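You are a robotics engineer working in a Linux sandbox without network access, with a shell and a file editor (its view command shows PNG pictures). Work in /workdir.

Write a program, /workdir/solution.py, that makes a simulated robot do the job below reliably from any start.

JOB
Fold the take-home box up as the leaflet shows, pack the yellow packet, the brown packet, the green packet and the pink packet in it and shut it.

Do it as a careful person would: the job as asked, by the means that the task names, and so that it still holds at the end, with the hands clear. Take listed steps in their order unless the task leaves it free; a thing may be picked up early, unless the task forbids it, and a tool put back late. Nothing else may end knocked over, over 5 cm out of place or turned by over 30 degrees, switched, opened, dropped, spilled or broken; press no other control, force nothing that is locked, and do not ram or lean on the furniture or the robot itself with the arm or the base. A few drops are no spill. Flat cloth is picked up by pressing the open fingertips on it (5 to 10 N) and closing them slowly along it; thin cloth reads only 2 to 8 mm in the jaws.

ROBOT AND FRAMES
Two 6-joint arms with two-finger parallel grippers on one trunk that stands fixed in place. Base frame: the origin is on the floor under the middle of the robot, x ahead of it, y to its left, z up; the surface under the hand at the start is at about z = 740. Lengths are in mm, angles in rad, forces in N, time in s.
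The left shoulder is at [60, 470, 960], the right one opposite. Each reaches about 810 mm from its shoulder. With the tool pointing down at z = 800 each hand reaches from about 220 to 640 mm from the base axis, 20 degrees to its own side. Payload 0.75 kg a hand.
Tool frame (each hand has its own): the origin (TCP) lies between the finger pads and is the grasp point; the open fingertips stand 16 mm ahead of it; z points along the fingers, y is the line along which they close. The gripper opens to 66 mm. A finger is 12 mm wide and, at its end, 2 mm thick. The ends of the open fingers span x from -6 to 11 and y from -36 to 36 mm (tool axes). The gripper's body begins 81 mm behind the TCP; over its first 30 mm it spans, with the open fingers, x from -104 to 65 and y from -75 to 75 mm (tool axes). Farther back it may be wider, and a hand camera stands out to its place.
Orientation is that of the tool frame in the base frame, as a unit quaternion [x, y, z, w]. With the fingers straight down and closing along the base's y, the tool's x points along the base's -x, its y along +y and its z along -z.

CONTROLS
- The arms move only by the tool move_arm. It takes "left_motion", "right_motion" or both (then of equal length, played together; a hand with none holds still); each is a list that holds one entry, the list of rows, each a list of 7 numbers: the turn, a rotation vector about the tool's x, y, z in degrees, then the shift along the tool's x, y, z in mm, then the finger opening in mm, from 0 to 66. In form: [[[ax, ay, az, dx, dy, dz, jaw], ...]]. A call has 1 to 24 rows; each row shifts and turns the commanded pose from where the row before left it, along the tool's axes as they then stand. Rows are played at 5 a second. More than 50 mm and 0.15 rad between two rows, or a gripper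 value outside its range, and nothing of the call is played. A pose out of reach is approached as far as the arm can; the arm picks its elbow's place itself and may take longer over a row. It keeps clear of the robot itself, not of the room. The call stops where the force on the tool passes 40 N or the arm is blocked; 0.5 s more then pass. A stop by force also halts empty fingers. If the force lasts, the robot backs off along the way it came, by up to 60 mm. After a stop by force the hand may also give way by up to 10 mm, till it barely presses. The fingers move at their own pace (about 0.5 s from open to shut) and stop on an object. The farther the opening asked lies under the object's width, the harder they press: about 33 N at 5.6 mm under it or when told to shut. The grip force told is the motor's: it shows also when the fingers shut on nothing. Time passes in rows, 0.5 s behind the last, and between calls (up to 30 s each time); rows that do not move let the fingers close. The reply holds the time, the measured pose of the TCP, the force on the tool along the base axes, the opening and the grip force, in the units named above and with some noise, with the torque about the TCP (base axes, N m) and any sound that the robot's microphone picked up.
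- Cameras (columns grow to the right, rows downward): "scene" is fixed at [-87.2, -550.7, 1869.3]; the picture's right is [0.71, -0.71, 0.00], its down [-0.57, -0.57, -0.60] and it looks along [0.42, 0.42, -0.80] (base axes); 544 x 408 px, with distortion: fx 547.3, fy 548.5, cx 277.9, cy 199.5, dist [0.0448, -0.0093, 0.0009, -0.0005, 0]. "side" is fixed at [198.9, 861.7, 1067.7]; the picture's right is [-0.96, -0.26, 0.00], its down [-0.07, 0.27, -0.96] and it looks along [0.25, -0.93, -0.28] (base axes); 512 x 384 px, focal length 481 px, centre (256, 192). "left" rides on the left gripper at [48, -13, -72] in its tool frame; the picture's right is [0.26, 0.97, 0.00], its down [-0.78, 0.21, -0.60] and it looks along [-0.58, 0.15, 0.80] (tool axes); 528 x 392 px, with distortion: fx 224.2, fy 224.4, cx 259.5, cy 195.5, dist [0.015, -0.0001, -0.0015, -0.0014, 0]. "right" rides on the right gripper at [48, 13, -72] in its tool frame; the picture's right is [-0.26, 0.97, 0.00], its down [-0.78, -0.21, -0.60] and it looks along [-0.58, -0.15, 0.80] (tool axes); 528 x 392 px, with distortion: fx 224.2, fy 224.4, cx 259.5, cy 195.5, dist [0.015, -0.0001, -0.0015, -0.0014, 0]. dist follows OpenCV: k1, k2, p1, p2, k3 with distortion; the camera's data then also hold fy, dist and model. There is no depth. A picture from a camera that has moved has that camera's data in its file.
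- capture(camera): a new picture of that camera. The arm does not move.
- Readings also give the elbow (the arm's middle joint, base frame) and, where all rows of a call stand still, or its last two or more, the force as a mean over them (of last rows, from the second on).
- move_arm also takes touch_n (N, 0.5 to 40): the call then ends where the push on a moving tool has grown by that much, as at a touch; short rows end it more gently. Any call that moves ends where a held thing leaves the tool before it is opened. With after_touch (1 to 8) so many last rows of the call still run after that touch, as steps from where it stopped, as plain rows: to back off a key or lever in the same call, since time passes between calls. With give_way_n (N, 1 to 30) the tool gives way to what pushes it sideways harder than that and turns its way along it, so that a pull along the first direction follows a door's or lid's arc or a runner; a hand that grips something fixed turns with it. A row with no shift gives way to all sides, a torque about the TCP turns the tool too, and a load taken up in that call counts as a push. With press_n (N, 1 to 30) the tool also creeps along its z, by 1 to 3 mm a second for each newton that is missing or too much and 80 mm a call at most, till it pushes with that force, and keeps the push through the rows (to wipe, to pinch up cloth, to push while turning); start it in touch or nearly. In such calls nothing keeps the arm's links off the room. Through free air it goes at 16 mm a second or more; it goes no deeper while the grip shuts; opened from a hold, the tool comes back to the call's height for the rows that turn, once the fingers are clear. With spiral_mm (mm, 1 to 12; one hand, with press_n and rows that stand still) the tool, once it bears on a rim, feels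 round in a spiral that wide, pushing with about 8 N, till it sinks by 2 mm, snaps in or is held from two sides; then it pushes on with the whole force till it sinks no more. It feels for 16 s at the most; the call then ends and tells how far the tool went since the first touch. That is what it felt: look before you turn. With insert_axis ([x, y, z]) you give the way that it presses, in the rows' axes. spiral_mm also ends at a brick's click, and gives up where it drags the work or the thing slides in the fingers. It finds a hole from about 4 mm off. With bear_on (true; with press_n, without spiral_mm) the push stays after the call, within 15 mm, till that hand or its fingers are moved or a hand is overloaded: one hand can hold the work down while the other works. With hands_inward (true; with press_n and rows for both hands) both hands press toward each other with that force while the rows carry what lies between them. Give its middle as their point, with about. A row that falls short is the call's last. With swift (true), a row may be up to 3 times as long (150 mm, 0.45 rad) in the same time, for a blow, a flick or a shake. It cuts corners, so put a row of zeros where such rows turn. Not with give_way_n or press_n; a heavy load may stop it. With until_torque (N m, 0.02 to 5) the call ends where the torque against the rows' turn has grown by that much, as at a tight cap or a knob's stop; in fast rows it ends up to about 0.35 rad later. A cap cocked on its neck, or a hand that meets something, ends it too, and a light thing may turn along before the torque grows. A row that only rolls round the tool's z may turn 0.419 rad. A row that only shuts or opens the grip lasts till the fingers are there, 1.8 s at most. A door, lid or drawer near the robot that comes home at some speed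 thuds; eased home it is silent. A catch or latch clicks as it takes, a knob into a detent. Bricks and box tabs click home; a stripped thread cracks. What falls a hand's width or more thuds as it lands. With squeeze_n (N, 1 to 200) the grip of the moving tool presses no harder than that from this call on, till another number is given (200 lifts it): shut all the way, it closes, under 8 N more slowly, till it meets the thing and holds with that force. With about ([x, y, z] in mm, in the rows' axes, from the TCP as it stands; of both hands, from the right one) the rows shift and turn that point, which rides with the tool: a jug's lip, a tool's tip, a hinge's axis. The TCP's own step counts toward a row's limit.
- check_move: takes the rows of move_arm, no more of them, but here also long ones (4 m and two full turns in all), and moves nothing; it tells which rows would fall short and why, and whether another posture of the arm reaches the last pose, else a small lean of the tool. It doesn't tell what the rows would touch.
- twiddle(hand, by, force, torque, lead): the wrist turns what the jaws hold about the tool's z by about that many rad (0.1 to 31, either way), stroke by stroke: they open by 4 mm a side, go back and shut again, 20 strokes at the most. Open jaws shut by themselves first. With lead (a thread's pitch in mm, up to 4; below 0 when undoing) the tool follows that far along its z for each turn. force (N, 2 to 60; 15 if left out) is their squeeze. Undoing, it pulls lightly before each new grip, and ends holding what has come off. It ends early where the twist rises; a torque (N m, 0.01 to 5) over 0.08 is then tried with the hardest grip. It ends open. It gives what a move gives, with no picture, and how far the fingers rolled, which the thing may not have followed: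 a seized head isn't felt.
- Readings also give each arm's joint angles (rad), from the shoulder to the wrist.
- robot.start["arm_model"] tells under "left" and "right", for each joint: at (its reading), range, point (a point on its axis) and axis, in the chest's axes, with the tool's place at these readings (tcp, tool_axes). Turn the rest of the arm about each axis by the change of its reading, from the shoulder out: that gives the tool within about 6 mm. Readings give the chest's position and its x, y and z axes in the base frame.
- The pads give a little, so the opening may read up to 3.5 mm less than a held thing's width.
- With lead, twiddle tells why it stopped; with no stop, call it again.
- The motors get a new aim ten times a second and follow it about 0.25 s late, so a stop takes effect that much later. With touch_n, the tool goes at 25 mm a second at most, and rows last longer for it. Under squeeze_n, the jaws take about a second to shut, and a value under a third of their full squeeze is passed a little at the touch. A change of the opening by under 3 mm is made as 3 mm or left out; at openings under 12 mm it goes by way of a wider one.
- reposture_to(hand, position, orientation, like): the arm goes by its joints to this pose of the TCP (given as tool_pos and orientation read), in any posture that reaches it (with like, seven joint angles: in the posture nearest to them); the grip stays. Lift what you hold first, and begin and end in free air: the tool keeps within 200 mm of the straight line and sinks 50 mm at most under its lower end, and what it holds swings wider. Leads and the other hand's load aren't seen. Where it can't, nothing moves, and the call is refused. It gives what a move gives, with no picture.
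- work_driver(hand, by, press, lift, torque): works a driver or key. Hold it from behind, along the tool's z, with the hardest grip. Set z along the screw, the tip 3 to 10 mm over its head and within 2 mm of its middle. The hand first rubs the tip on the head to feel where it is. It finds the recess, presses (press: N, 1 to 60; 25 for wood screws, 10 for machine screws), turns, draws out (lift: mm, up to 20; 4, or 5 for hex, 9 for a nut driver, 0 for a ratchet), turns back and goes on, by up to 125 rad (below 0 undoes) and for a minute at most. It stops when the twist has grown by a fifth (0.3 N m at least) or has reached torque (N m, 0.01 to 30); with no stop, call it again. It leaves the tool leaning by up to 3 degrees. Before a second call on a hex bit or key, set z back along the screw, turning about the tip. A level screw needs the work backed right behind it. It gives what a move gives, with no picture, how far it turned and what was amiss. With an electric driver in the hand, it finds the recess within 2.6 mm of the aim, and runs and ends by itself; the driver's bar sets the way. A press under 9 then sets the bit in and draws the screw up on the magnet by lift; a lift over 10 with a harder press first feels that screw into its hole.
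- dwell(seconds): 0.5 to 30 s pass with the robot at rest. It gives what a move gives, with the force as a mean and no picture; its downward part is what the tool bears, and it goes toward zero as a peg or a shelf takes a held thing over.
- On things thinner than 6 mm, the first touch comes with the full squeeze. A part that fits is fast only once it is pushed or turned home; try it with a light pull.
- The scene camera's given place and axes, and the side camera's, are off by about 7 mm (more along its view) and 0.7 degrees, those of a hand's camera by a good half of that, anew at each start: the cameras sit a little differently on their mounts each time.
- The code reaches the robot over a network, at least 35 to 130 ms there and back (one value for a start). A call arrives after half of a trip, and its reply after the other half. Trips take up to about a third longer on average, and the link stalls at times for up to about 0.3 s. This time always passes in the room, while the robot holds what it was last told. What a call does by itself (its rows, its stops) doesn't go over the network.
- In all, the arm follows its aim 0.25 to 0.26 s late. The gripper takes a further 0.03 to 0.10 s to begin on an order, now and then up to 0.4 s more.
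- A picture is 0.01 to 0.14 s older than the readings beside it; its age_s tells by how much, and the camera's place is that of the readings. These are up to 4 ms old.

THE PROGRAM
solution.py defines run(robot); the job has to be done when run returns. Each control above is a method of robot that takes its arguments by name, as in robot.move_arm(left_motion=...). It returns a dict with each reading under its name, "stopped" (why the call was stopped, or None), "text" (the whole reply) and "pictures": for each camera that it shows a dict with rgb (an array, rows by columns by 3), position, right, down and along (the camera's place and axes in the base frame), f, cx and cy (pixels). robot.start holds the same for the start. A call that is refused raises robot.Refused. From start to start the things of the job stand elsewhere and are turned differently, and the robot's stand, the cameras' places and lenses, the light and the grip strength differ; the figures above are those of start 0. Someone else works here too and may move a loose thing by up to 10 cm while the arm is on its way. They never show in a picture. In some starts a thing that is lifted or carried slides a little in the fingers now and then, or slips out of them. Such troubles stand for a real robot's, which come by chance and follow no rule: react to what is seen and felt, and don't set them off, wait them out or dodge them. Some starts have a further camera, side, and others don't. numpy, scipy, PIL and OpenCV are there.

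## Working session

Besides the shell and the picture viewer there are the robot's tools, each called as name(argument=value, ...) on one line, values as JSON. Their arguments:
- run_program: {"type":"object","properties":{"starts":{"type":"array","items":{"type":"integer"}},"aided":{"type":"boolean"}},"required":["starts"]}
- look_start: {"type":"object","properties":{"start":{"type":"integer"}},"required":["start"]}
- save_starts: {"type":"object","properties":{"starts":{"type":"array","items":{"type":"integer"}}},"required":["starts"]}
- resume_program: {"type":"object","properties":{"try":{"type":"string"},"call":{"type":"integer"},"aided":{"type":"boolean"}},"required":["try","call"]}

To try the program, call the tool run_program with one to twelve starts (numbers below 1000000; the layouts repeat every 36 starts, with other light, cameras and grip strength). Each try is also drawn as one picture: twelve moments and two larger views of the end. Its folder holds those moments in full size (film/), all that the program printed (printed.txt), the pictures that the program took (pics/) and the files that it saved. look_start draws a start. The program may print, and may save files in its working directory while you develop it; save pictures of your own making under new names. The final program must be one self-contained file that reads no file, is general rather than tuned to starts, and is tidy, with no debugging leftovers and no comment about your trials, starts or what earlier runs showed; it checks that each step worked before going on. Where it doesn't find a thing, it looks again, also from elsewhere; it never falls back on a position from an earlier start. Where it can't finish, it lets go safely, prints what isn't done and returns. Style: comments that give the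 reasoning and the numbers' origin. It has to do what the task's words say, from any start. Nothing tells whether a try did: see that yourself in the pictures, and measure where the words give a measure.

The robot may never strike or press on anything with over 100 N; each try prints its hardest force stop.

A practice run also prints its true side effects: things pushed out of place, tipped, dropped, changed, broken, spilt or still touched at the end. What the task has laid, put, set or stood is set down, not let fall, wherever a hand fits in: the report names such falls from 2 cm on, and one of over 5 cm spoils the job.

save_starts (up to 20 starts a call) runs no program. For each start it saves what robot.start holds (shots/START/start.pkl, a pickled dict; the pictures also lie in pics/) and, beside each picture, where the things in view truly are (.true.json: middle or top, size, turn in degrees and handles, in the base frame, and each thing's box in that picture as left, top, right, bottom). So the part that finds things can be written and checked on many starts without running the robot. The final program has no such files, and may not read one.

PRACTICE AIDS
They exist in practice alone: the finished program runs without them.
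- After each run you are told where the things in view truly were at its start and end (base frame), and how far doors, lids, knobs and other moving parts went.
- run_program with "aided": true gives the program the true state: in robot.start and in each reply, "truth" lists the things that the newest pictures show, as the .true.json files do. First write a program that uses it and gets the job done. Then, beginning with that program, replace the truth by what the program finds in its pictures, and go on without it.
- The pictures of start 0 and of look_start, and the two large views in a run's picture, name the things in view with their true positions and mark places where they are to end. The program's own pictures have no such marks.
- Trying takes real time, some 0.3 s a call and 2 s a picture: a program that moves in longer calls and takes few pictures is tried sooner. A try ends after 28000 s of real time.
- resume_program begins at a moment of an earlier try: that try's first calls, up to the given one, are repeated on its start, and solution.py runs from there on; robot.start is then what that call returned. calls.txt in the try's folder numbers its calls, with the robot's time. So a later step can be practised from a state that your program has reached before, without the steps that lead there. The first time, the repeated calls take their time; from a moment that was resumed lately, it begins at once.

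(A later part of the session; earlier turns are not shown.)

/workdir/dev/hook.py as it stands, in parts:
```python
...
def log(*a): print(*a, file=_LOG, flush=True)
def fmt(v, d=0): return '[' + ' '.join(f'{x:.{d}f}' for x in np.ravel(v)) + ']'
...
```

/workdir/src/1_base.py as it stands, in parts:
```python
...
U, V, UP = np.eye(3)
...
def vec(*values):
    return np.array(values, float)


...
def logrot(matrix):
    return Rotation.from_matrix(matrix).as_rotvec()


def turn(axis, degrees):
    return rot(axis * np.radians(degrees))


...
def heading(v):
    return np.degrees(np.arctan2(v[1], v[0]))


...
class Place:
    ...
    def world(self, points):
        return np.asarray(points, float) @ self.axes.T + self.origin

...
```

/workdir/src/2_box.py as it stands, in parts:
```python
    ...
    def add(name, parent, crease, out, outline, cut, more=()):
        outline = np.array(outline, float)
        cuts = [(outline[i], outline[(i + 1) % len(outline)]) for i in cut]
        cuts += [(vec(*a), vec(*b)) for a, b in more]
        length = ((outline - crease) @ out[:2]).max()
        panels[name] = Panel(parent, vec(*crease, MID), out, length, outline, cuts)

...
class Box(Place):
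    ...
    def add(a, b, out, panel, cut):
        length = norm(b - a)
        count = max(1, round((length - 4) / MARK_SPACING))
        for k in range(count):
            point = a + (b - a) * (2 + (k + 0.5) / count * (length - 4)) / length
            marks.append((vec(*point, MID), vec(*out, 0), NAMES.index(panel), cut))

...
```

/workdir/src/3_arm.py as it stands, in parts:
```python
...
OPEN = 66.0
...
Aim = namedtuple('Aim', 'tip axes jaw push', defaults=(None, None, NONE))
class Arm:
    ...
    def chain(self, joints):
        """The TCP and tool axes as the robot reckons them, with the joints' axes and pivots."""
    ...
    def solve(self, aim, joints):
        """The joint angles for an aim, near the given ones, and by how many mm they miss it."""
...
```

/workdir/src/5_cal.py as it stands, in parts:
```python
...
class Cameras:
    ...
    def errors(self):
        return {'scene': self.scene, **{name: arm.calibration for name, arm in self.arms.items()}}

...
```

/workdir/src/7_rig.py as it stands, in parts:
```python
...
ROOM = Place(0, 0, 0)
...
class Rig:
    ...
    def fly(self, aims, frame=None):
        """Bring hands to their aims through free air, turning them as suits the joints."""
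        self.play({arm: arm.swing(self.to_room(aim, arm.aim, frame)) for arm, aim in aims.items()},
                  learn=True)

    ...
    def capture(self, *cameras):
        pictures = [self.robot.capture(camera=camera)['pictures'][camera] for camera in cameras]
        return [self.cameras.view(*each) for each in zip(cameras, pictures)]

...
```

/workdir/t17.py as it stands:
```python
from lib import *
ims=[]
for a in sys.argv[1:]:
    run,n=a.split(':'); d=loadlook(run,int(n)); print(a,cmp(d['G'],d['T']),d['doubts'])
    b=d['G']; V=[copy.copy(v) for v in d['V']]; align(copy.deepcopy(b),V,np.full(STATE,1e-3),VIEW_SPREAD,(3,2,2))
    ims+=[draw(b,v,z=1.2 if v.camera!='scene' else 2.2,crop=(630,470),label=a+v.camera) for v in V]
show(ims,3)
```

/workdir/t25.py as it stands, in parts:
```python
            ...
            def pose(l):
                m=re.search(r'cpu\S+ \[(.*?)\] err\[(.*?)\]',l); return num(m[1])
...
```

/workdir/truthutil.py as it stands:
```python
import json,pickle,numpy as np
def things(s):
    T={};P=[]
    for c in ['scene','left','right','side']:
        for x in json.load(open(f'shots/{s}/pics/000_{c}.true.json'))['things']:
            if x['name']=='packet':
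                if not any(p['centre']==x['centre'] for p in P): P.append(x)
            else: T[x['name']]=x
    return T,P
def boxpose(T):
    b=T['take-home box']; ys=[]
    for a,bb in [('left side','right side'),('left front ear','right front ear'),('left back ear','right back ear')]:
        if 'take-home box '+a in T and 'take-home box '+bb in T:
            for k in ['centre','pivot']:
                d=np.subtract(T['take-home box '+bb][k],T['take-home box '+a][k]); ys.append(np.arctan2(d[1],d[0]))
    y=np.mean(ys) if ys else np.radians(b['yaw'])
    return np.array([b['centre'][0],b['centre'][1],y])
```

```bash
cd /workdir && python3 t17.py 070_start26:278 070_start26:285 070_start26:306 070_start26:327 && ls -la v/m.png
```

```text
070_start26:278 ns=89 nfe=85 nbe=85 fs=86 ffe=84 fbe=84 fw=9(-0)* wt=1(15)* iw=1(5) {'front wall': (0, 75), 'inner wall': (-3, 30)}
070_start26:285 ns=88 nfe=85 nbe=85 fs=86 ffe=84 fbe=84 fw=41(30)* wt=6(25)* iw=6 {'front wall': (0, 75), 'inner wall': (-3, 30)}
070_start26:306 ns=88 nfe=85 nbe=85 fs=86 ffe=85 fbe=84 fw=28(48)* wt=35(25)* iw=33(5)* {'front wall': (25, 95), 'inner wall': (0, 100)}
070_start26:327 ns=88 nfe=85 nbe=85 fs=85 ffe=85 fbe=84 fw=25(50)* wt=68(25)* iw=69(5)* {'front wall': (25, 95), 'inner wall': (0, 100)}
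-rw-r--r-- 1 agent agent 2430998 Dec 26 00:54 v/m.png
```

View /workdir/v/m.png

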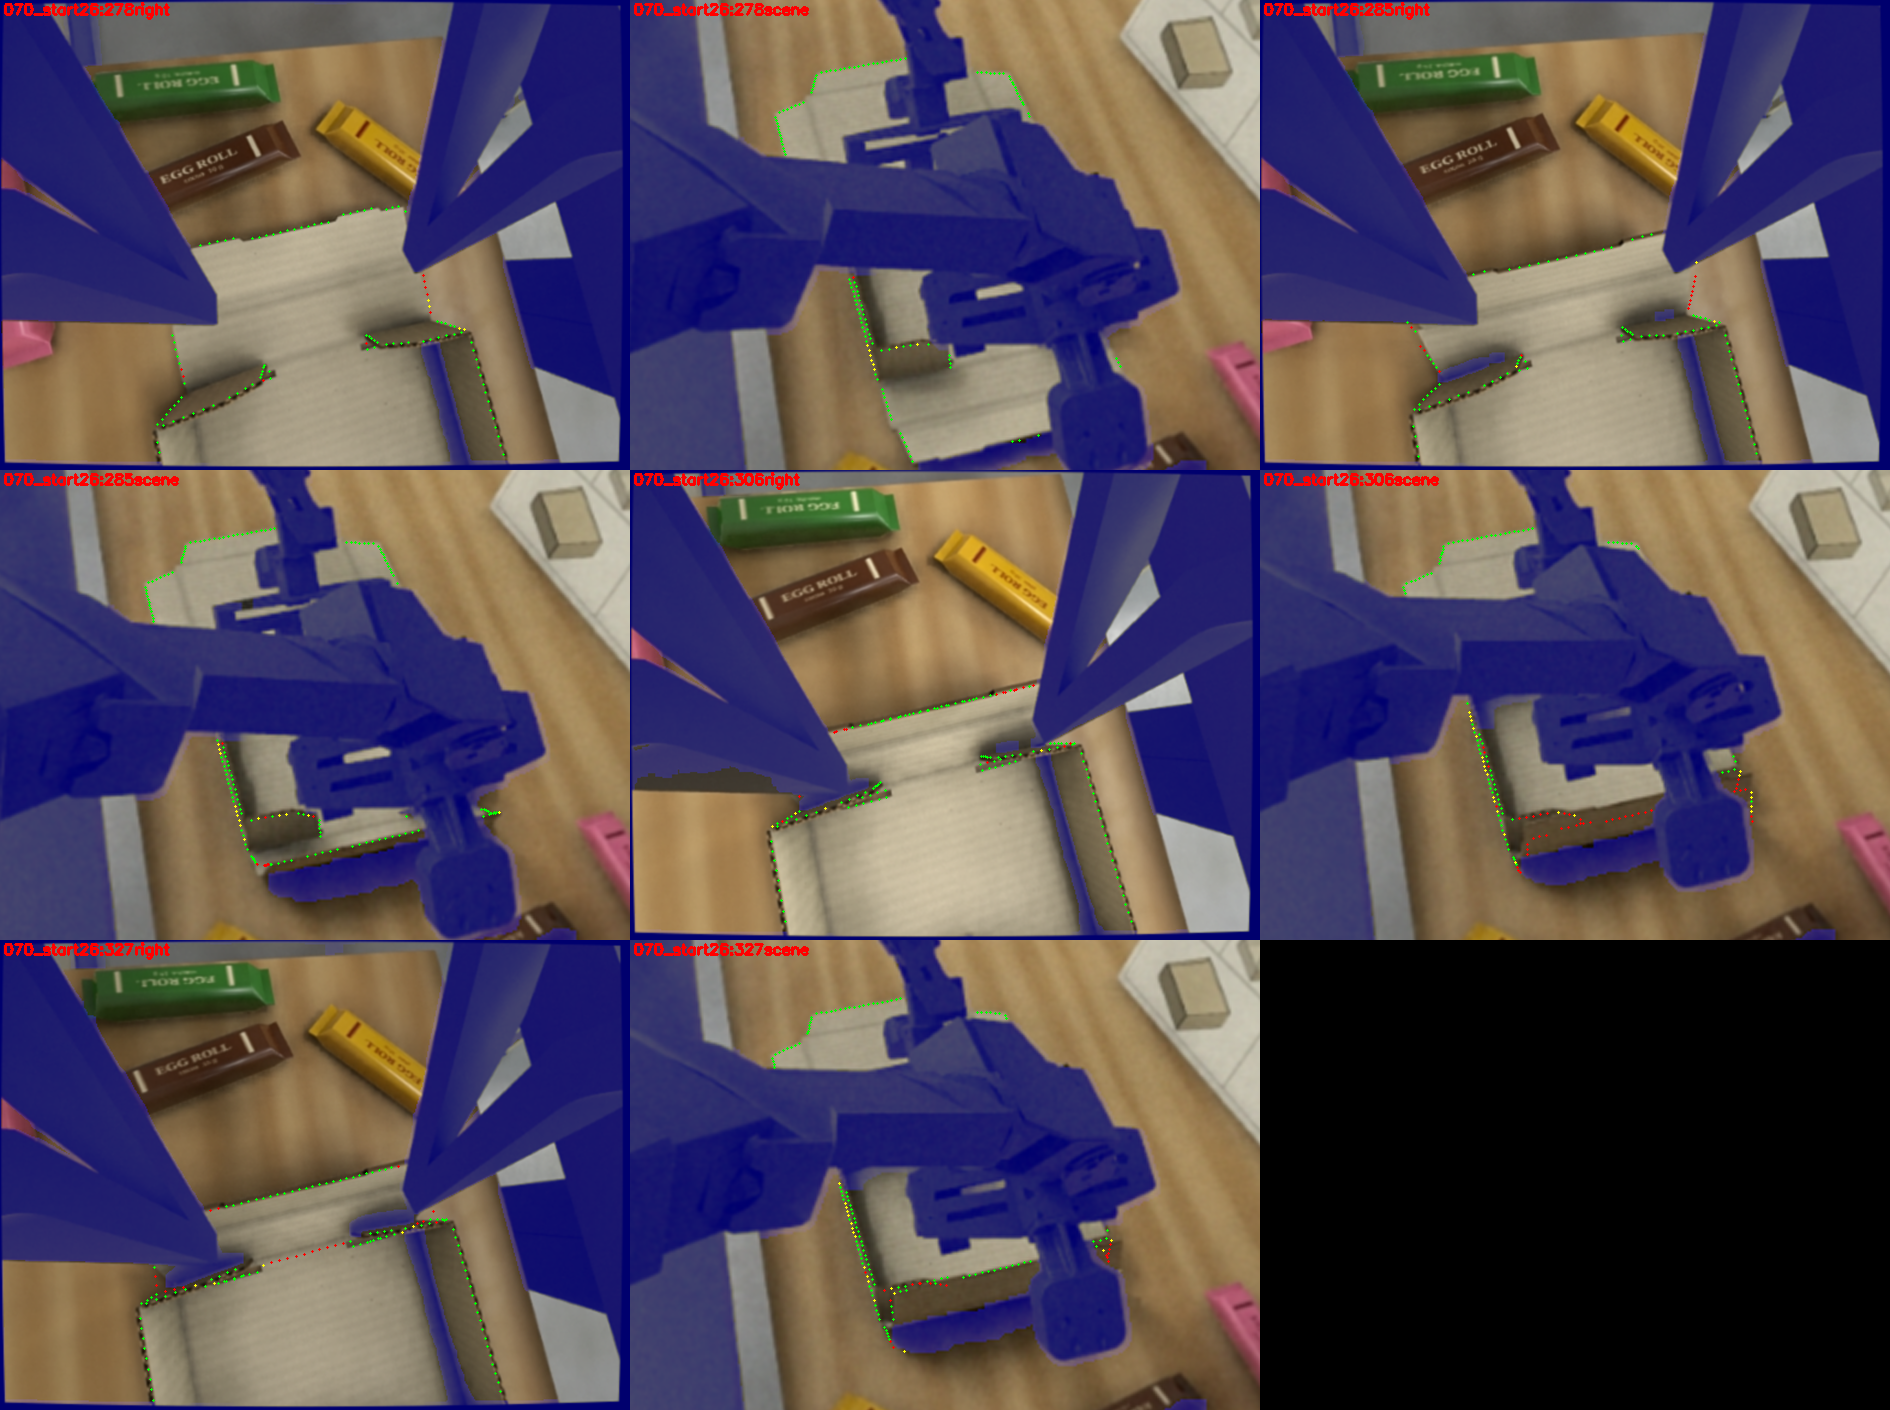

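```bash
cd /workdir && sed -n '/^def track/,/^def [a-z_]*(.*$/p' src/4_see.py | head -5; grep -n "^def \|^class " src/4_see.py src/2_box.py src/6_things.py; cat t17.py; cat t19.py
```

```text
def track(box, views, doubts):
    """Fit the box's place and angles to calibrated views; `doubts` names the creases that have
    been moved, each with the range it may be in. Returns how well the views bear the fit out,
    and the doubts that they leave."""
    guess = box.angles.copy()
src/4_see.py:11:class View:
src/4_see.py:48:def sample(image, pixels):
src/4_see.py:56:def dots(a, b):
src/4_see.py:60:def units(rows):
src/4_see.py:64:def hidden(points, eye, turns, shifts):
src/4_see.py:78:def visible_edges(box, view, chosen=None):
src/4_see.py:110:def edge_profiles(view, edges, reach):
src/4_see.py:129:def edge_offsets(view, edges, reach):
src/4_see.py:139:def edge_worth(edges):
src/4_see.py:144:def support(box, views, chosen=None, reach=1.0):
src/4_see.py:155:def align(box, views, spread, view_spread, reaches, chosen=None):
src/4_see.py:193:def outline_contrast(view, inner, outer):
src/4_see.py:201:def outline_pairs(box, view, gap):
src/4_see.py:214:def search_place(box, view, reach, yaw_reach):
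src/4_see.py:229:def search_turn(box, view, reach):
src/4_see.py:239:def card_tone(box, view):
src/4_see.py:252:def moving_with(name):
src/4_see.py:257:def scan(box, views, ranges):
src/4_see.py:279:def track(box, views, doubts):
src/2_box.py:10:def blank_panels():
src/2_box.py:72:class Box(Place):
src/2_box.py:105:def fences():
src/2_box.py:115:def outward(a, b, panel):
src/2_box.py:120:def edge_marks():
src/6_things.py:13:def kinds(view):
src/6_things.py:26:def packet_votes(view, colour):
src/6_things.py:40:class Outline:
src/6_things.py:62:def climb(score, start, steps):
src/6_things.py:70:def fit_outline(shape, start, steps, outlines):
src/6_things.py:82:def packet_points(pose, floor=0.0):
src/6_things.py:86:def apart(pose, other):
src/6_things.py:91:def table_grid(xs, ys, height=0.0):
src/6_things.py:95:def find_packet(colour, views, near=None, tray=None):
src/6_things.py:118:def find_table(views, box):
src/6_things.py:135:def leaflet_points(pose, ups, count=2):
src/6_things.py:140:def find_leaflet(views, box):
from lib import *
ims=[]
for a in sys.argv[1:]:
    run,n=a.split(':'); d=loadlook(run,int(n)); print(a,cmp(d['G'],d['T']),d['doubts'])
    b=d['G']; V=[copy.copy(v) for v in d['V']]; align(copy.deepcopy(b),V,np.full(STATE,1e-3),VIEW_SPREAD,(3,2,2))
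    ims+=[draw(b,v,z=1.2 if v.camera!='scene' else 2.2,crop=(630,470),label=a+v.camera) for v in V]
show(ims,3)
from lib import *
# replay looks with the current tracker
import re
for run in sys.argv[1:]:
    run,_,sel=run.partition(':')
    for f in sorted(glob.glob(f'runs/{run}/look_*.pkl')):
        n=int(f[-7:-4])
        if sel and not eval(sel,dict(n=n)): continue
        d=loadlook(run,n); D=dict(d['doubts']); b=d['P']
        if not D: continue
        if 'wall top' in D: D={'front wall':(25,95),'inner wall':(0,100)}
        elif 'inner wall' in D and D['inner wall'][0]<-10: D={'front wall':(0,75),'inner wall':(-6,20)}
        t=time.time(); q,left=track(b,d['V'],D)
        print(run,n,'q%.2f'%q,'%.1fs'%(time.time()-t),(b.pose-d['T'].pose).round(1),cmp(b,d['T']),[short(k) for k in left])
```

```bash
cd /workdir && sed -n 150,330p src/4_see.py; sed -n 1,104p src/2_box.py
```

```text
        found += worth @ edge_offsets(view, edges, reach)[1]
        expected += worth.sum()
    return found, expected


def align(box, views, spread, view_spread, reaches, chosen=None):
    """Move the box, its creases and the views until the edges fit (damped Gauss-Newton, with the
    search along the normals repeated over shrinking reaches). The spreads say how far each may
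    be off. Returns the information matrix of the pictures alone."""
    spread = np.r_[spread, np.tile(np.repeat(view_spread, 3), len(views))]
    prior, moved = np.diag(1 / spread ** 2), np.zeros(len(spread))
    for reach in reaches:
        turns, shifts = box.frames()
        hinges = np.einsum('pij,pj->pi', turns, HINGE)[1:]
        pivots = (np.einsum('pij,pj->pi', turns, CREASE) + shifts)[1:]
        slopes, offsets, weights = [], [], []
        for k, view in enumerate(views):
            edges = visible_edges(box, view, chosen)
            offset, belief = edge_offsets(view, edges, reach)
            slope, g = np.zeros((len(offset), len(spread))), edges.slope
            slope[:, :2] = g[:, :2]
            slope[:, 2] = np.radians(np.cross(edges.points - box.origin, g)[:, 2])
            lever = np.cross(edges.points[:, None] - pivots, g[:, None])
            slope[:, 3:STATE] = np.radians(dots(lever, hinges)) * CARRIES[1:, edges.panel].T
            slope[:, STATE + 6 * k:][:, :6] = -np.c_[g, np.cross(edges.points - view.position, g)]
            slopes.append(slope)
            offsets.append(offset)
            weights.append(belief ** 2 * edge_worth(edges))
        slope, offset, weight = map(np.concatenate, (slopes, offsets, weights))
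        step = np.zeros(len(spread))
        for noise in np.maximum(reach * vec(0.6, 0.4, 0.3, 0.25), 0.7):
            # Neighbouring marks share their errors, so that about four count as one.
            trust = 0.25 * weight / noise ** 2 / (1 + ((offset - slope @ step) / noise) ** 2) ** 2
            information = slope.T @ (trust[:, None] * slope)
            step = np.linalg.solve(information + prior, slope.T @ (trust * offset) - prior @ moved)
        moved += step
        box.pose += step[:3]
        box.angles[1:] += step[3:STATE]
        for view, change in zip(views, step[STATE:].reshape(-1, 6)):
            view.move(change[:3], change[3:])
    return information


def outline_contrast(view, inner, outer):
    """A coarse measure of fit: the table beside the card is warmer than it, by about 0.37."""
    a, b = view.pixels(inner), view.pixels(outer)
    warm = cv2.GaussianBlur(view.tone[..., WARM], (0, 0), 1.0)
    step = np.clip(sample(warm, b) - sample(warm, a), -0.2, 0.33) - 0.08
    return (step * sample(view.clear, a) * sample(view.clear, b)).sum(-1)


def outline_pairs(box, view, gap):
    """Points that far inside and outside the edges that the view would show against the table."""
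    everything = copy.copy(view)
    everything.clear = np.ones_like(view.clear)
    edges = visible_edges(box, everything)
    sight = units(edges.points - view.position)
    outward = units(edges.slope - sight * dots(edges.slope, sight)[:, None]) * gap
    beyond = edges.points + outward
    beyond = view.position + (beyond - view.position) * ((TABLE - 9 - view.position[2]) / (beyond - view.position)[:, 2:])
    free = ~hidden(beyond, view.position, *box.frames())
    return (edges.points - outward)[free][::3], (edges.points + outward)[free][::3]


def search_place(box, view, reach, yaw_reach):
    """Try the box all over a part of the table; leave it at the best place and tell the score."""
    inner, outer = (box.local(points) for points in outline_pairs(box, view, 8.0))
    grid = np.array([(x, y, 0) for x in np.arange(-reach, reach + 1, 9.0)
                     for y in np.arange(-reach, reach + 1, 9.0)])[:, None]
    best = -np.inf, box.pose
    for yaw in box.pose[2] + np.arange(-yaw_reach, yaw_reach + 1, 3.0):
        place = Place(*box.pose[:2], yaw)
        scores = outline_contrast(view, place.world(inner) + grid, place.world(outer) + grid)
        if scores.max() > best[0]:
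            best = scores.max(), place.pose + grid[scores.argmax(), 0]
    box.pose = best[1]
    return best[0]


def search_turn(box, view, reach):
    """Turn a view whose bearing is up to `reach` degrees off, till it sees the box in its place."""
    inner, outer = (points - view.position for points in outline_pairs(box, view, 6.0))
    steps = np.arange(-reach, reach + 0.1, 1.0)
    spins = np.radians([(a, b, c) for a in steps for b in steps for c in steps[::3]]) @ view.axes.T
    turns = Rotation.from_rotvec(spins).as_matrix()
    scores = outline_contrast(view, inner @ turns + view.position, outer @ turns + view.position)
    view.move(NONE, spins[scores.argmax()])


def card_tone(box, view):
    """The tone of the flat blank where it is well lit, or None if too little of it shows."""
    pixels = view.pixels(box.world([(u, v, CARD) for u in range(-75, 76, 15) for v in range(-160, 290, 15)]))
    tones = sample(view.tone, pixels)[sample(view.clear, pixels) > 0.99]
    if len(tones) < 30:
        return None
    return np.median(tones[tones[:, LIGHT] >= np.median(tones[:, LIGHT])], axis=0)


# Creases whose angles are searched together, as the one's panel hides in the other's error.
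PAIRS = [('front wall', 'inner wall'), ('back wall', 'lid')]


def moving_with(name):
    """The panels that tell a crease's angle. Ears are left out: they are searched on their own."""
    return CARRIES[NAMES.index(name)] & np.array([n == name or not n.endswith('ear') for n in NAMES])


def scan(box, views, ranges):
    """Try creases at all angles of their ranges, and leave them as the views bear out best."""
    own, guess = moving_with(next(iter(ranges))), box.angles.copy()
    step = 2.5 * len(ranges)            # mm at the panel's far edge

    def score(angles):
        for name, angle in zip(ranges, angles):
            box[name] = angle
        if 'inner wall' in ranges:      # the narrow wall top can't be told apart; it goes along
            box['wall top'] = box['inner wall']
        found, expected = support(box, views, own, 0.6 * step)
        return found - 0.35 * expected - 0.01 * norm(box.angles - guess)

    def choices(name):
        parts = np.array(NAMES)[moving_with(name)]
        lever = sum(PANELS[n].length for n in parts if n == name or not n.endswith('wing'))
        lever *= 2 if name == 'inner wall' else 1
        return np.arange(ranges[name][0], ranges[name][1] + 1, np.degrees(step / lever))

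    score(max(itertools.product(*map(choices, ranges)), key=score))


def track(box, views, doubts):
    """Fit the box's place and angles to calibrated views; `doubts` names the creases that have
    been moved, each with the range it may be in. Returns how well the views bear the fit out,
    and the doubts that they leave."""
    guess = box.angles.copy()
    firm = (guess == 0) | np.isin(NAMES, list(LOCKED)) & box.locked     # never bent, or held fast
    spread = np.r_[12, 12, 3, np.where(firm[1:], 1e-6, 3)]
    certain = ~CARRIES[[NAMES.index(name) for name in doubts]].any(0)
    align(box, views, spread, VIEW_SPREAD, (12, 8, 5, 3), certain)
    aligned = box.angles.copy()
    groups = [pair for pair in PAIRS if set(pair) <= set(doubts)]
    groups += [(name,) for name in NAMES if name in doubts and not any(name in g for g in groups)]
    for group in groups:
        scan(box, views, {name: doubts[name] for name in group})
    spread[3:][(box.angles != aligned)[1:]] = 5
    align(box, views, spread, VIEW_SPREAD, (4, 3, 2, 2))
    box.angles[1:] = np.where(spread[3:] < 1, guess[1:], box.angles[1:])
    left = {}
    for group in groups:
        found, expected = support(box, views, moving_with(group[0]))
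        if found < max(5, 0.45 * expected):
            left.update({name: doubts[name] for name in group})
            box.angles = np.where(moving_with(group[0]), guess, box.angles)
    found, expected = support(box, views)
    return found / max(expected, 60), left
# ------------------------------------------------------------------------------------- the box
# The blank's measures are taken from pictures of it. The card is 3 mm thick and creases about
# its middle plane. "Near" and "far" are as seen from the robot.

CARD = 3.0
MID = CARD / 2
Panel = namedtuple('Panel', 'parent crease out length outline cuts')


def blank_panels():
    """Each panel: its parent, a point on its crease, the way it lies from there when flat, how
    far it reaches, its (convex) outline in the flat blank and the lines along which it is cut."""
    panels = {}

    def add(name, parent, crease, out, outline, cut, more=()):
        outline = np.array(outline, float)
        cuts = [(outline[i], outline[(i + 1) % len(outline)]) for i in cut]
        cuts += [(vec(*a), vec(*b)) for a, b in more]
        length = ((outline - crease) @ out[:2]).max()
        panels[name] = Panel(parent, vec(*crease, MID), out, length, outline, cuts)

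    def strip(v0, half0, v1, half1):
        return [(-half0, v0), (half0, v0), (half1, v1), (-half1, v1)]

    add('base', None, (0, 0), V, strip(-86.5, 91.5, 86.5, 91.5), ())
    for s, hand in ((-1, 'near'), (1, 'far')):
        def flip(*points):
            return [(s * u, v) for u, v in points]
        side = hand + ' side'
        add(side, 'base', (s * 91.5, 0), s * U,
            flip((91.5, -83.2), (135, -83.2), (135, 83.2), (91.5, 83.2)), [1])
        add(hand + ' front ear', side, (s * 113.5, -83.2), -V,
            flip((94.3, -83.2), (94.3, -138.7), (123.3, -138.7), (133, -119.3), (133, -83.2)),
            [1, 2, 3])
        add(hand + ' back ear', side, (s * 113.5, 83.2), V,
            flip((94.3, 83.2), (94.3, 133.4), (123.3, 133.4), (133, 114), (133, 83.2)), [1, 2, 3])
    add('front wall', 'base', (0, -86.5), -V, strip(-86.5, 91.5, -129.6, 91.5), [1, 3])
    add('wall top', 'front wall', (0, -129.6), -V, strip(-129.6, 88.8, -136.3, 88.3), ())
    add('inner wall', 'wall top', (0, -136.3), -V, strip(-136.3, 88.3, -176.2, 85.6), [1, 3],
        [((a, v), (b, v)) for a, b, v in ((-85.6, -67.5, -176.2), (-65, -34, -179.1),
                                          (-31.5, 31.5, -176.2), (34, 65, -179.1),
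                                          (67.5, 85.6, -176.2))])
    add('back wall', 'base', (0, 86.5), V, strip(86.5, 91.5, 129.8, 91.5), [1, 3])
    add('lid', 'back wall', (0, 129.8), V, strip(129.8, 86.8, 293, 86.8), ())
    for s, hand in ((-1, 'near'), (1, 'far')):
        curve = ((86.8, 135.7), (93, 136.8), (101, 143), (111, 154.5), (121, 174), (121, 272),
                 (86.8, 285))
        add(hand + ' wing', 'lid', (s * 86.8, 220), s * U, [(s * u, v) for u, v in curve],
            [1, 2, 3, 4, 5])
    add('flap', 'lid', (0, 293), V, strip(293, 81.7, 328, 69.3), [1, 2, 3])
    return panels


PANELS = blank_panels()
NAMES = list(PANELS)
STATE = 3 + len(NAMES) - 1          # unknowns: the place, and an angle for all but the base
PARENT = np.array([NAMES.index(panel.parent or 'base') for panel in PANELS.values()])
CREASE = np.array([panel.crease for panel in PANELS.values()])
HINGE = np.array([np.cross(panel.out, UP) for panel in PANELS.values()])
# CARRIES[a, b]: panel b turns with the crease of panel a. No chain is longer than three creases.
CARRIES = np.array([[a in (b, PARENT[b], PARENT[PARENT[b]], 0) for b in range(len(NAMES))]
                    for a in range(len(NAMES))])
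SLOTS = [((s * 31.5, v), (s * 68, v), way) for s in (-1, 1) for v, way in ((-82.1, 1), (-77.6, -1))]
MARK_SPACING = 5.0


# The angles at which the locked front holds these creases; its top doesn't fold quite square.
LOCKED = {'near side': 90, 'far side': 90, 'near front ear': 89.5, 'far front ear': 89.5,
          'front wall': 89.5, 'wall top': 84, 'inner wall': 95}


class Box(Place):
    """Where the box lies, and the angle of each crease (0 is flat, 90 is as in the shut box)."""

    def __init__(self, x, y, yaw):
        super().__init__(x, y, yaw)
        self.angles = np.zeros(len(NAMES))
        self.locked = False         # whether the front's tabs are in their slots

    def __getitem__(self, name):
        return self.angles[NAMES.index(name)]

    def __setitem__(self, name, angle):
        self.angles[NAMES.index(name)] = angle

    def lock(self):
        self.locked = True
        for name, angle in LOCKED.items():
            self[name] = angle

    def frames(self):
        """For each panel the rotation and shift that take it from the flat blank to the room."""
        turns = Rotation.from_rotvec(HINGE * np.radians(self.angles)[:, None]).as_matrix()
        shifts = CREASE - np.einsum('pij,pj->pi', turns, CREASE)
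        turns[0], shifts[0] = self.axes, self.origin
        for k, parent in list(enumerate(PARENT))[1:]:
            turns[k], shifts[k] = turns[parent] @ turns[k], turns[parent] @ shifts[k] + shifts[parent]
        return turns, shifts

    def outlines(self):
        return [np.c_[panel.outline, np.full(len(panel.outline), MID)] @ axes.T + shift
                for panel, axes, shift in zip(PANELS.values(), *self.frames())]
```

```bash
cd /workdir && for r in runs/069_start* runs/070_start*; do echo "== $r"; python3 lg.py $(basename $r) 200 480 | grep -E "raise_front:190[56]|roll_front:19(29|41)" | sed -E 's/L\[[^R]*//; s/T\[[^]]*\]//; s/[nf][fb]?[es]=[0-9]+ //g' | cut -c1-120 | head -7; done
```

```text
== runs/069_start14
285 t455 roll_front:1929 R[-3 -82 50]d[-3 0 -4]F[-3 -4 5]w51  fw=80 wt=52 iw=13 
286 t458 roll_front:1929 R[-4 -73 32]d[-4 -1 -8]F[0 -2 5]w41  fw=85 wt=92 iw=15 
287 t459 roll_front:1929 R[-3 -75 21]d[-3 0 -4]F[-3 -4 7]w29  fw=88 wt=98 iw=39 
== runs/069_start15
301 t481 roll_front:1929 R[-1 -85 50]d[-1 -2 -4]F[-2 -3 5]w51  fw=74 wt=57 iw=14 
302 t483 roll_front:1929 R[-1 -78 35]d[-1 -6 -5]F[-4 -5 10]w42  wt=92 iw=17 
303 t484 roll_front:1929 R[0 -77 21]d[0 -2 -4]F[-4 -2 5]w32  fw=87 wt=86 iw=55 
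== runs/069_start17
278 t436 roll_front:1929 R[-3 -82 51]d[-3 0 -2]F[-2 -4 6]w52  fw=80 wt=53 iw=12 
279 t438 roll_front:1929 R[-5 -78 33]d[-5 -6 -7]F[-3 -5 8]w44  wt=93 iw=15 
280 t440 roll_front:1929 R[-5 -78 20]d[-5 -4 -5]F[-2 -2 4]w32  fw=88 wt=96 iw=47 
== runs/069_start21
298 t494 roll_front:1929 R[-2 -83 52]d[-2 0 -1]F[-3 -3 6]w51  fw=78 wt=55 iw=10 
299 t496 roll_front:1929 R[-1 -77 37]d[-1 -5 -3]F[-4 -4 8]w42  fw=76 wt=95 iw=12 
300 t498 roll_front:1929 R[-1 -75 25]d[-1 0 0]F[-3 -3 4]w31  fw=87 wt=89 iw=46 
== runs/069_start22
257 t416 roll_front:1929 R[-2 -82 51]d[-2 1 -3]F[-2 -3 5]w52  fw=78 wt=53 iw=15 
258 t417 roll_front:1929 R[-3 -76 36]d[-3 -4 -4]F[-3 -5 10]w42  wt=92 iw=17 
259 t419 roll_front:1929 R[-3 -76 21]d[-3 -1 -4]F[-4 -3 5]w32  fw=86 wt=84 iw=58 
== runs/069_start23
288 t482 roll_front:1929 R[-2 -84 52]d[-2 -2 -2]F[-2 -2 5]w51  fw=83 wt=44 iw=11 
289 t484 roll_front:1929 R[-1 -76 36]d[-1 -4 -4]F[-3 -1 4]w42  fw=91 wt=81 iw=14 
290 t486 roll_front:1929 R[2 -74 28]d[2 1 3]F[-5 -3 8]w31  fw=89 wt=98 iw=27 
== runs/069_start24
297 t460 roll_front:1929 R[-1 -83 52]d[-1 0 -2]F[-1 -4 5]w51  fw=72 wt=58 iw=14 
298 t462 roll_front:1929 R[-2 -76 34]d[-2 -3 -5]F[-2 -4 5]w42  fw=79 wt=91 
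299 t464 roll_front:1929 R[-1 -77 25]d[-1 -2 0]F[-4 -6 8]w23  fw=91 wt=97 iw=44 
== runs/069_start25
348 t552 roll_front:1929 R[1 -84 51]d[1 -1 -2]F[-1 -3 5]w51  fw=75 wt=59 iw=10 
349 t554 roll_front:1929 R[-1 -77 37]d[-1 -5 -3]F[-2 -5 8]w42  wt=95 iw=12 
350 t556 roll_front:1929 R[-1 -76 22]d[-1 -1 -2]F[-2 -2 4]w29  fw=86 wt=80 iw=61 
== runs/070_start26
281 t457 raise_front:1905 R[2 -50 81]d[2 1 2]F[-2 -5 2]w66  fw=64 wt=51 iw=15 
282 t458 raise_front:1906 R[0 -56 104]d[0 0 -1]F[3 4 -2]w66  fw=30 wt=25 iw=5 
289 t471 roll_front:1929 R[-1 -103 68]d[-1 2 3]F[-2 -4 2]w43  fw=66 wt=39 iw=10 
290 t472 roll_front:1941 R[-1 -80 53]d[-1 3 -1]F[-1 -5 4]w51  fw=76 wt=25 iw=6 
291 t474 roll_front:1941 R[-1 -79 31]d[-1 -7 -9]F[-3 -5 1]w44  fw=67 
292 t476 roll_front:1941 R[1 -80 20]d[1 -5 -5]F[-5 -7 2]w31  fw=76 
310 t503 roll_front:1929 R[-2 -63 60]d[-2 2 1]F[-5 -6 4]w66  fw=91 
== runs/070_start27
314 t474 raise_front:1905 R[-1 -48 79]d[-1 3 0]F[-3 -7 4]w66  fw=71 wt=46 iw=14 
315 t475 raise_front:1906 R[0 -57 97]d[0 -1 -6]F[3 4 -1]w66  fw=58 wt=28 iw=6 
322 t488 roll_front:1929 R[0 -108 62]d[0 -3 -1]F[-3 -4 2]w44  fw=71 wt=32 iw=8 
323 t489 roll_front:1941 R[0 -84 50]d[0 -2 -3]F[-2 -3 6]w52  fw=79 wt=50 iw=15 
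324 t491 roll_front:1941 R[0 -79 34]d[0 -7 -6]F[-3 -4 6]w43  wt=92 
325 t492 roll_front:1941 R[0 -77 23]d[0 -2 -2]F[-2 -2 4]w32  fw=86 wt=84 iw=55 
== runs/070_start28
261 t417 raise_front:1905 R[-1 -47 81]d[-1 4 2]F[-2 -4 2]w66  fw=84 wt=24 iw=9 
262 t417 raise_front:1906 R[-2 -56 100]d[-2 0 -4]F[1 3 -2]w66  fw=57 wt=14 iw=4 
269 t430 roll_front:1929 R[-2 -104 67]d[-2 2 1]F[-3 -4 2]w42  fw=80 wt=19 iw=6 
270 t432 roll_front:1941 R[-3 -85 52]d[-3 -2 -2]F[-3 -4 5]w51  fw=91 wt=31 iw=12 
271 t434 roll_front:1941 R[-3 -76 35]d[-3 -4 -5]F[0 -3 5]w44  wt=84 iw=15 
272 t435 roll_front:1941 R[-2 -74 24]d[-2 1 0]F[-1 -2 7]w29  fw=88 wt=98 iw=36 
== runs/070_start29
== runs/070_start30
285 t457 raise_front:1905 R[-1 -49 80]d[-1 2 2]F[-3 -7 3]w66  fw=69 wt=46 iw=15 
286 t458 raise_front:1906 R[1 -57 99]d[1 -1 -4]F[3 4 -3]w66  fw=38 wt=22 iw=6 
293 t470 roll_front:1929 R[-3 -103 64]d[-3 2 1]F[-3 -5 2]w42  fw=72 wt=34 iw=10 
294 t472 roll_front:1941 R[-3 -82 52]d[-3 0 -2]F[-2 -3 6]w51  fw=79 wt=50 iw=16 
295 t474 roll_front:1941 R[-3 -74 35]d[-3 -2 -5]F[-1 -3 5]w42  fw=83 wt=87 
296 t476 roll_front:1941 R[-4 -75 23]d[-4 -1 -1]F[-4 -4 6]w31  fw=88 wt=97 iw=37 
== runs/070_start31
285 t454 raise_front:1905 R[0 -46 81]d[0 5 2]F[-1 -5 4]w66  fw=73 wt=42 iw=15 
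286 t454 raise_front:1906 R[0 -55 97]d[0 1 -7]F[4 5 -2]w66  fw=70 wt=29 iw=9 
293 t467 roll_front:1929 R[-3 -104 66]d[-3 2 2]F[-4 -5 3]w45  fw=75 wt=29 iw=9 
294 t468 roll_front:1941 R[-4 -83 52]d[-4 0 -2]F[-2 -4 6]w52  fw=88 wt=37 iw=12 
295 t470 roll_front:1941 R[-4 -79 32]d[-4 -7 -8]F[-1 -3 5]w44  wt=93 iw=17 
296 t472 roll_front:1941 R[-4 -78 23]d[-4 -4 -2]F[-3 -2 6]w31  wt=98 iw=44 
== runs/070_start32
407 t637 raise_front:1905 R[3 -48 81]d[3 3 2]F[-2 -6 2]w66  fw=63 wt=57 iw=10 
408 t638 raise_front:1906 R[1 -57 104]d[1 -1 0]F[3 4 -1]w66  fw=30 wt=28 
415 t650 roll_front:1929 R[1 -105 65]d[1 0 1]F[-3 -4 2]w44  fw=65 wt=45 iw=6 
416 t651 roll_front:1941 R[3 -79 66]d[3 3 13]F[-8 -9 19]w49  fw=73 iw=2 
417 t653 roll_front:1941 R[3 -69 55]d[3 3 15]F[-9 -6 21]w40  fw=83 wt=52 
418 t655 roll_front:1941 R[2 -64 49]d[2 11 24]F[-11 -3 24]w37  fw=88 wt=61 
439 t684 roll_front:1929 R[-3 -63 58]d[-3 2 0]F[-4 -6 1]w64  fw=91 
== runs/070_start33
264 t423 raise_front:1905 R[1 -49 80]d[1 2 1]F[-2 -5 2]w66  fw=66 wt=54 iw=12 
265 t424 raise_front:1906 R[-1 -56 100]d[-1 0 -4]F[3 4 -2]w66  fw=31 wt=26 iw=3 
272 t436 roll_front:1929 R[1 -104 64]d[1 2 1]F[-2 -5 2]w44  fw=69 wt=41 iw=8 
273 t438 roll_front:1941 R[1 -83 51]d[1 0 -2]F[-2 -2 6]w52  fw=75 wt=58 iw=12 
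274 t440 roll_front:1941 R[0 -76 36]d[0 -4 -4]F[-1 -3 5]w42  fw=77 wt=94 iw=14 
275 t442 roll_front:1941 R[0 -76 22]d[0 -2 -3]F[-2 -2 3]w31  fw=88 iw=45 
```

```bash
cd /workdir && python3 - <<'E'
import cv2,numpy as np
ims=[cv2.imread(f'runs/070_start29/pics/{n:03d}_right.png') for n in (20,28,38,30)]
cv2.imwrite('v/m.png',np.vstack([np.hstack(ims[:2]),np.hstack(ims[2:])]))
E
ls runs/070_start29/pics | head -70 | tr '\n' ' '; sed -n 1,47p src/4_see.py
```

```text
000_left.json 000_left.png 000_right.json 000_right.png 000_scene.json 000_scene.png 000_side.json 000_side.png 002_scene.json 002_scene.png 003_left.json 003_left.png 004_right.json 004_right.png 007_left.json 007_left.png 008_right.json 008_right.png 010_left.json 010_left.png 011_right.json 011_right.png 014_left.json 014_left.png 015_right.json 015_right.png 016_scene.json 016_scene.png 020_right.json 020_right.png 024_right.json 024_right.png 028_right.json 028_right.png 030_right.json 030_right.png 034_right.json 034_right.png 035_left.json 035_left.png 036_scene.json 036_scene.png 038_right.json 038_right.png 042_right.json 042_right.png 046_right.json 046_right.png 059_left.json 059_left.png 060_right.json 060_right.png 061_scene.json 061_scene.png 063_right.json 063_right.png 065_right.json 065_right.png 069_right.json 069_right.png 070_left.json 070_left.png 071_scene.json 071_scene.png 073_right.json 073_right.png 087_left.json 087_left.png 088_right.json 088_right.png 

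# ------------------------------------------------------------------------------ seeing the box
# Colours are compared as logarithms, so that a camera's cast and gain become a mere offset:
# warm (red over blue), green (green over the other two) and light.

WARM, GREEN, LIGHT = range(3)
VIEW_SPREAD = (0.7, 0.002)          # mm and rad by which a calibrated view may still be off


class View:
    """A picture without its lens distortion, and the place that it was taken from."""

    def __init__(self, camera, picture):
        self.camera = camera
        self.focal = vec(picture['f'], picture.get('fy', picture['f']))
        self.centre = vec(picture['cx'], picture['cy'])
        self.position = vec(*picture['position'])
        self.axes = squared([picture['right'], picture['down'], picture['along']])
        lens = np.eye(3)
        lens[:2] = np.c_[np.diag(self.focal), self.centre]
        rgb = cv2.undistort(np.ascontiguousarray(picture['rgb'], np.uint8), lens,
                            vec(*picture.get('dist', [0] * 5)))
        logs = np.log(cv2.GaussianBlur(rgb.astype(np.float32), (0, 0), 0.6) + 6)
        self.tone = logs @ np.float32([[1, -0.5, 1 / 3], [0, 1, 1 / 3], [-1, -0.5, 1 / 3]])
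        self.clear = None
        # Until the card's own tone is known, that of the brighter part of the picture stands in.
        self.balance(np.float32([0.25, 0, np.percentile(self.tone[..., LIGHT], 92)]))

    def balance(self, white):
        """Take tones relative to `white`, and mark the robot: it is dark and has no colour."""
        self.white = white + getattr(self, 'white', 0)
        self.tone = self.tone - np.float32(white)
        warm, green, light = self.tone.transpose(2, 0, 1)
        robot = (light < -0.7 - np.clip(8 * (warm + 0.03), 0, 0.4 + 0.8 * abs(warm))) & (abs(green) < 0.15)
        robot = cv2.morphologyEx(robot.astype(np.uint8), cv2.MORPH_OPEN, np.ones((4, 4)))
        self.clear = 1 - cv2.dilate(robot, np.ones((5, 5))).astype(np.float32)
        self.clear[:3] = self.clear[-3:] = self.clear[:, :3] = self.clear[:, -3:] = 0

    def pixels(self, points):
        rays = (points - self.position) @ self.axes
        return rays[..., :2] / np.maximum(rays[..., 2:], 1e-3) * self.focal + self.centre

    def move(self, shift, spin):
        self.position, self.axes = self.position + shift, rot(spin) @ self.axes
```

View /workdir/v/m.png

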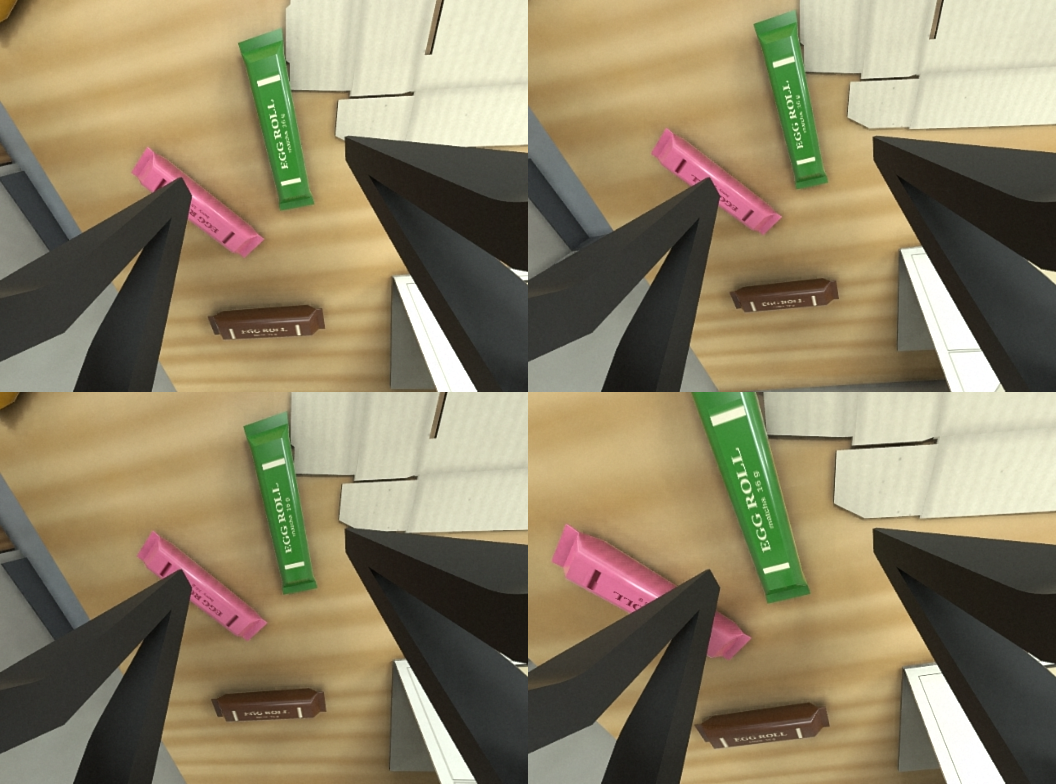

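```bash
cd /workdir; cat lib.py | head -70
```

```text
import glob,pickle,json,time,sys,os
os.environ['OPENBLAS_NUM_THREADS']='1'
for _f in sorted(glob.glob('/workdir/src/*.py')): exec(compile(open(_f).read(),_f,'exec'))
from truthutil import things,boxpose
np.set_printoptions(suppress=True,precision=2,linewidth=200)
def shot(s): return pickle.load(open(f'/workdir/shots/{s}/start.pkl','rb'))
def rgbof(view):
    L=(view.tone+view.white)@np.linalg.inv(np.float32([[1,-0.5,1/3],[0,1,1/3],[-1,-0.5,1/3]]))
    return np.clip(np.exp(L)-6,0,255).astype(np.uint8)
def draw(box,view,z=2,crop=None,label=''):
    im=rgbof(view); im[...,2]=np.where(view.clear<.5,np.maximum(im[...,2],110),im[...,2]); im=cv2.resize(im,None,fx=z,fy=z,interpolation=cv2.INTER_CUBIC)
    if box is not None:
        e=visible_edges(box,view); o,b=edge_offsets(view,e,1.0)
        for p,k in zip(e.pixels,b): cv2.circle(im,tuple(((p+.5)*z).round().astype(int).tolist()),1,(0,255,0) if k>.5 else (255,255,0) if k>.2 else (255,0,0),-1)
    if crop:
        c=np.clip(((view.pixels(box.world(vec(0,60,0))))*z).astype(int)-np.array(crop)//2,0,np.array(im.shape[1::-1])-crop); im=im[c[1]:c[1]+crop[1],c[0]:c[0]+crop[0]]
    im=np.ascontiguousarray(im if view.camera=='scene' else im[::-1,::-1]); cv2.putText(im,label,(3,14),0,.5,(255,0,0),2); return im
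def show(ims,cols,f='/workdir/v/m.png'):
    h=max(i.shape[0] for i in ims); w=max(i.shape[1] for i in ims); W=np.zeros((h*((len(ims)+cols-1)//cols),w*cols,3),np.uint8)
    for k,i in enumerate(ims): W[h*(k//cols):][:i.shape[0],w*(k%cols):][:,:i.shape[1]]=i
    cv2.imwrite(f,W[...,::-1])
from PIL import Image
def short(n): return ''.join(w[0] for w in n.split()) + ('g' if 'wing' in n else 'l' if n == 'flap' else '')
def mkbox(pose,angles): b=Box(*pose); b.angles=np.array(angles,float); return b
import functools
@functools.cache
def picmap(run):
    calls=[int(l.split()[0]) for l in open(f'/workdir/runs/{run}/calls.txt') if l.split()[-1]=='capture']
    pics=sorted((f[:-4] for f in glob.glob(f'/workdir/runs/{run}/pics/*.png') if '/000_' not in f),key=lambda f:int(f.split('/')[-1].split('_')[0]))
    return dict(zip(calls[::-1],pics[::-1]))
def mkview(run,r):
    f=picmap(run)[r['call']]; assert f.endswith(r['camera'])
    p=json.load(open(f+'.json')); p['rgb']=np.array(Image.open(f+'.png').convert('RGB'))
    v=View(r['camera'],p); v.balance(r['white']-v.white); v.position,v.axes,v.told=r['position'],r['axes'],r['told']; return v
def loadlook(run,n):
    d=pickle.load(open(f'/workdir/runs/{run}/look_{n:03d}.pkl','rb'))
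    d['V']=[mkview(run,r) for r in d['views']]; d['P']=mkbox(*d['prior']); d['G']=mkbox(*d['got'])
    if d['truth']: d['T']=mkbox(*d['truth'][:2]); d['T'].fresh=d['truth'][2]
    return d
def cmp(b,T): return ' '.join(f'{short(k)}={b[k]:.0f}'+(('' if abs(b[k]-T[k])<2.5 else f'({T[k]:.0f})'+'*'*int(abs(b[k]-T[k])>7)) if k in T.fresh else '?') for k in NAMES if abs(b[k])>=1 or abs(T[k])>=2)
def unplain(x):
    if type(x) is dict and '__c' in x:
        o = object.__new__(globals()[x['__c']]); o.__dict__.update({k: unplain(v) for k, v in x.items() if k != '__c'}); return o
    if type(x) is dict and '__t' in x: return globals()[x['__t']](*[unplain(v) for v in x['v']])
    if type(x) in (list, tuple): return type(x)(unplain(v) for v in x)
    if type(x) is dict: return {k: unplain(v) for k, v in x.items()}
    return x
def loadjob(run,n):
    d=pickle.load(open(f'/workdir/runs/{run}/job_{n:03d}.pkl','rb')); job=object.__new__(Job); job.__dict__.update(unplain(d['job'])); job.cameras.arms={'left':job.left,'right':job.right}; return job
```

```bash
cd /workdir && cat b.sh && cat > dev/play.py <<'E'
R = []
def probe(tag):
    for arm in (job.left, job.right):
        view, = job.capture(arm.name)
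        n = len(job.cameras.sightings)
        if job.cameras.add(job.box, view, 8):
            s = job.cameras.sightings.pop()
            pos, axes = job.cameras.pose(s.camera, s.told, job.cameras.errors())
            dp, dr = job.box.world(s.position) - pos, logrot(job.box.axes @ s.axes @ axes.T)
            _, _, spin, piv = arm.chain(arm.joints + arm.calibration[:6])
            dj = np.degrees(np.linalg.solve(spin[3:].T, dr))
            log(tag, arm.name, 'j', fmt(arm.joints, 2), 'dp', fmt(dp), 'wrist', fmt(dj, 1))
            R.append((tag, arm.name, arm.joints.copy(), dp, dr, spin, piv, pos, arm.pose()))
        else:
            log(tag, arm.name, 'no fit')
    pickle.dump(R, open('play.pkl', 'wb'))
def aims(pitch, side, spin):
    out = {}
    for arm, tip in ((job.left, vec(370, 215, 175)), (job.right, vec(345, -115, 175))):
        h = heading(ROOM.world(tip) - arm.pivot[0])
        out[arm] = Aim(tip, turn(UP, h) @ turn(U, side) @ turn(V, -pitch) @ turn(UP, spin * (1 if arm is job.left else -1)) @ np.diag([-1.0, 1, -1]), OPEN)
    return out
for spin in (0, 160, 90):
    for pitch in (25, 12, 5, 0, -5, -10, -20, -10, -5, 0, 5, 12, 25):
        job.fly(aims(pitch, 0, spin), ROOM); probe(f'pitch {pitch} side 0 spin {spin}')
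for side in (25, 10, 0, -10, -25, -10, 0, 10):
    job.fly(aims(20, side, 160), ROOM); probe(f'pitch 20 side {side} spin 160')
raise SystemExit
E
sh b.sh "RUN='070_start26',CALL=109,PRE='play'"
```

```text
#!/bin/bash
# dev build: sh b.sh "OVERRIDE=True,STOP='pack'"     clean build: sh b.sh clean
cd /workdir
if [ "$1" = clean ]; then cat src/*.py > solution.py; else { cat src/*.py; echo; echo "CFGTEXT = '''CFG.update(dict($1))''' "; cat dev/hook.py; } > solution.py; fi
python3 -m py_compile solution.py && echo built
built
```

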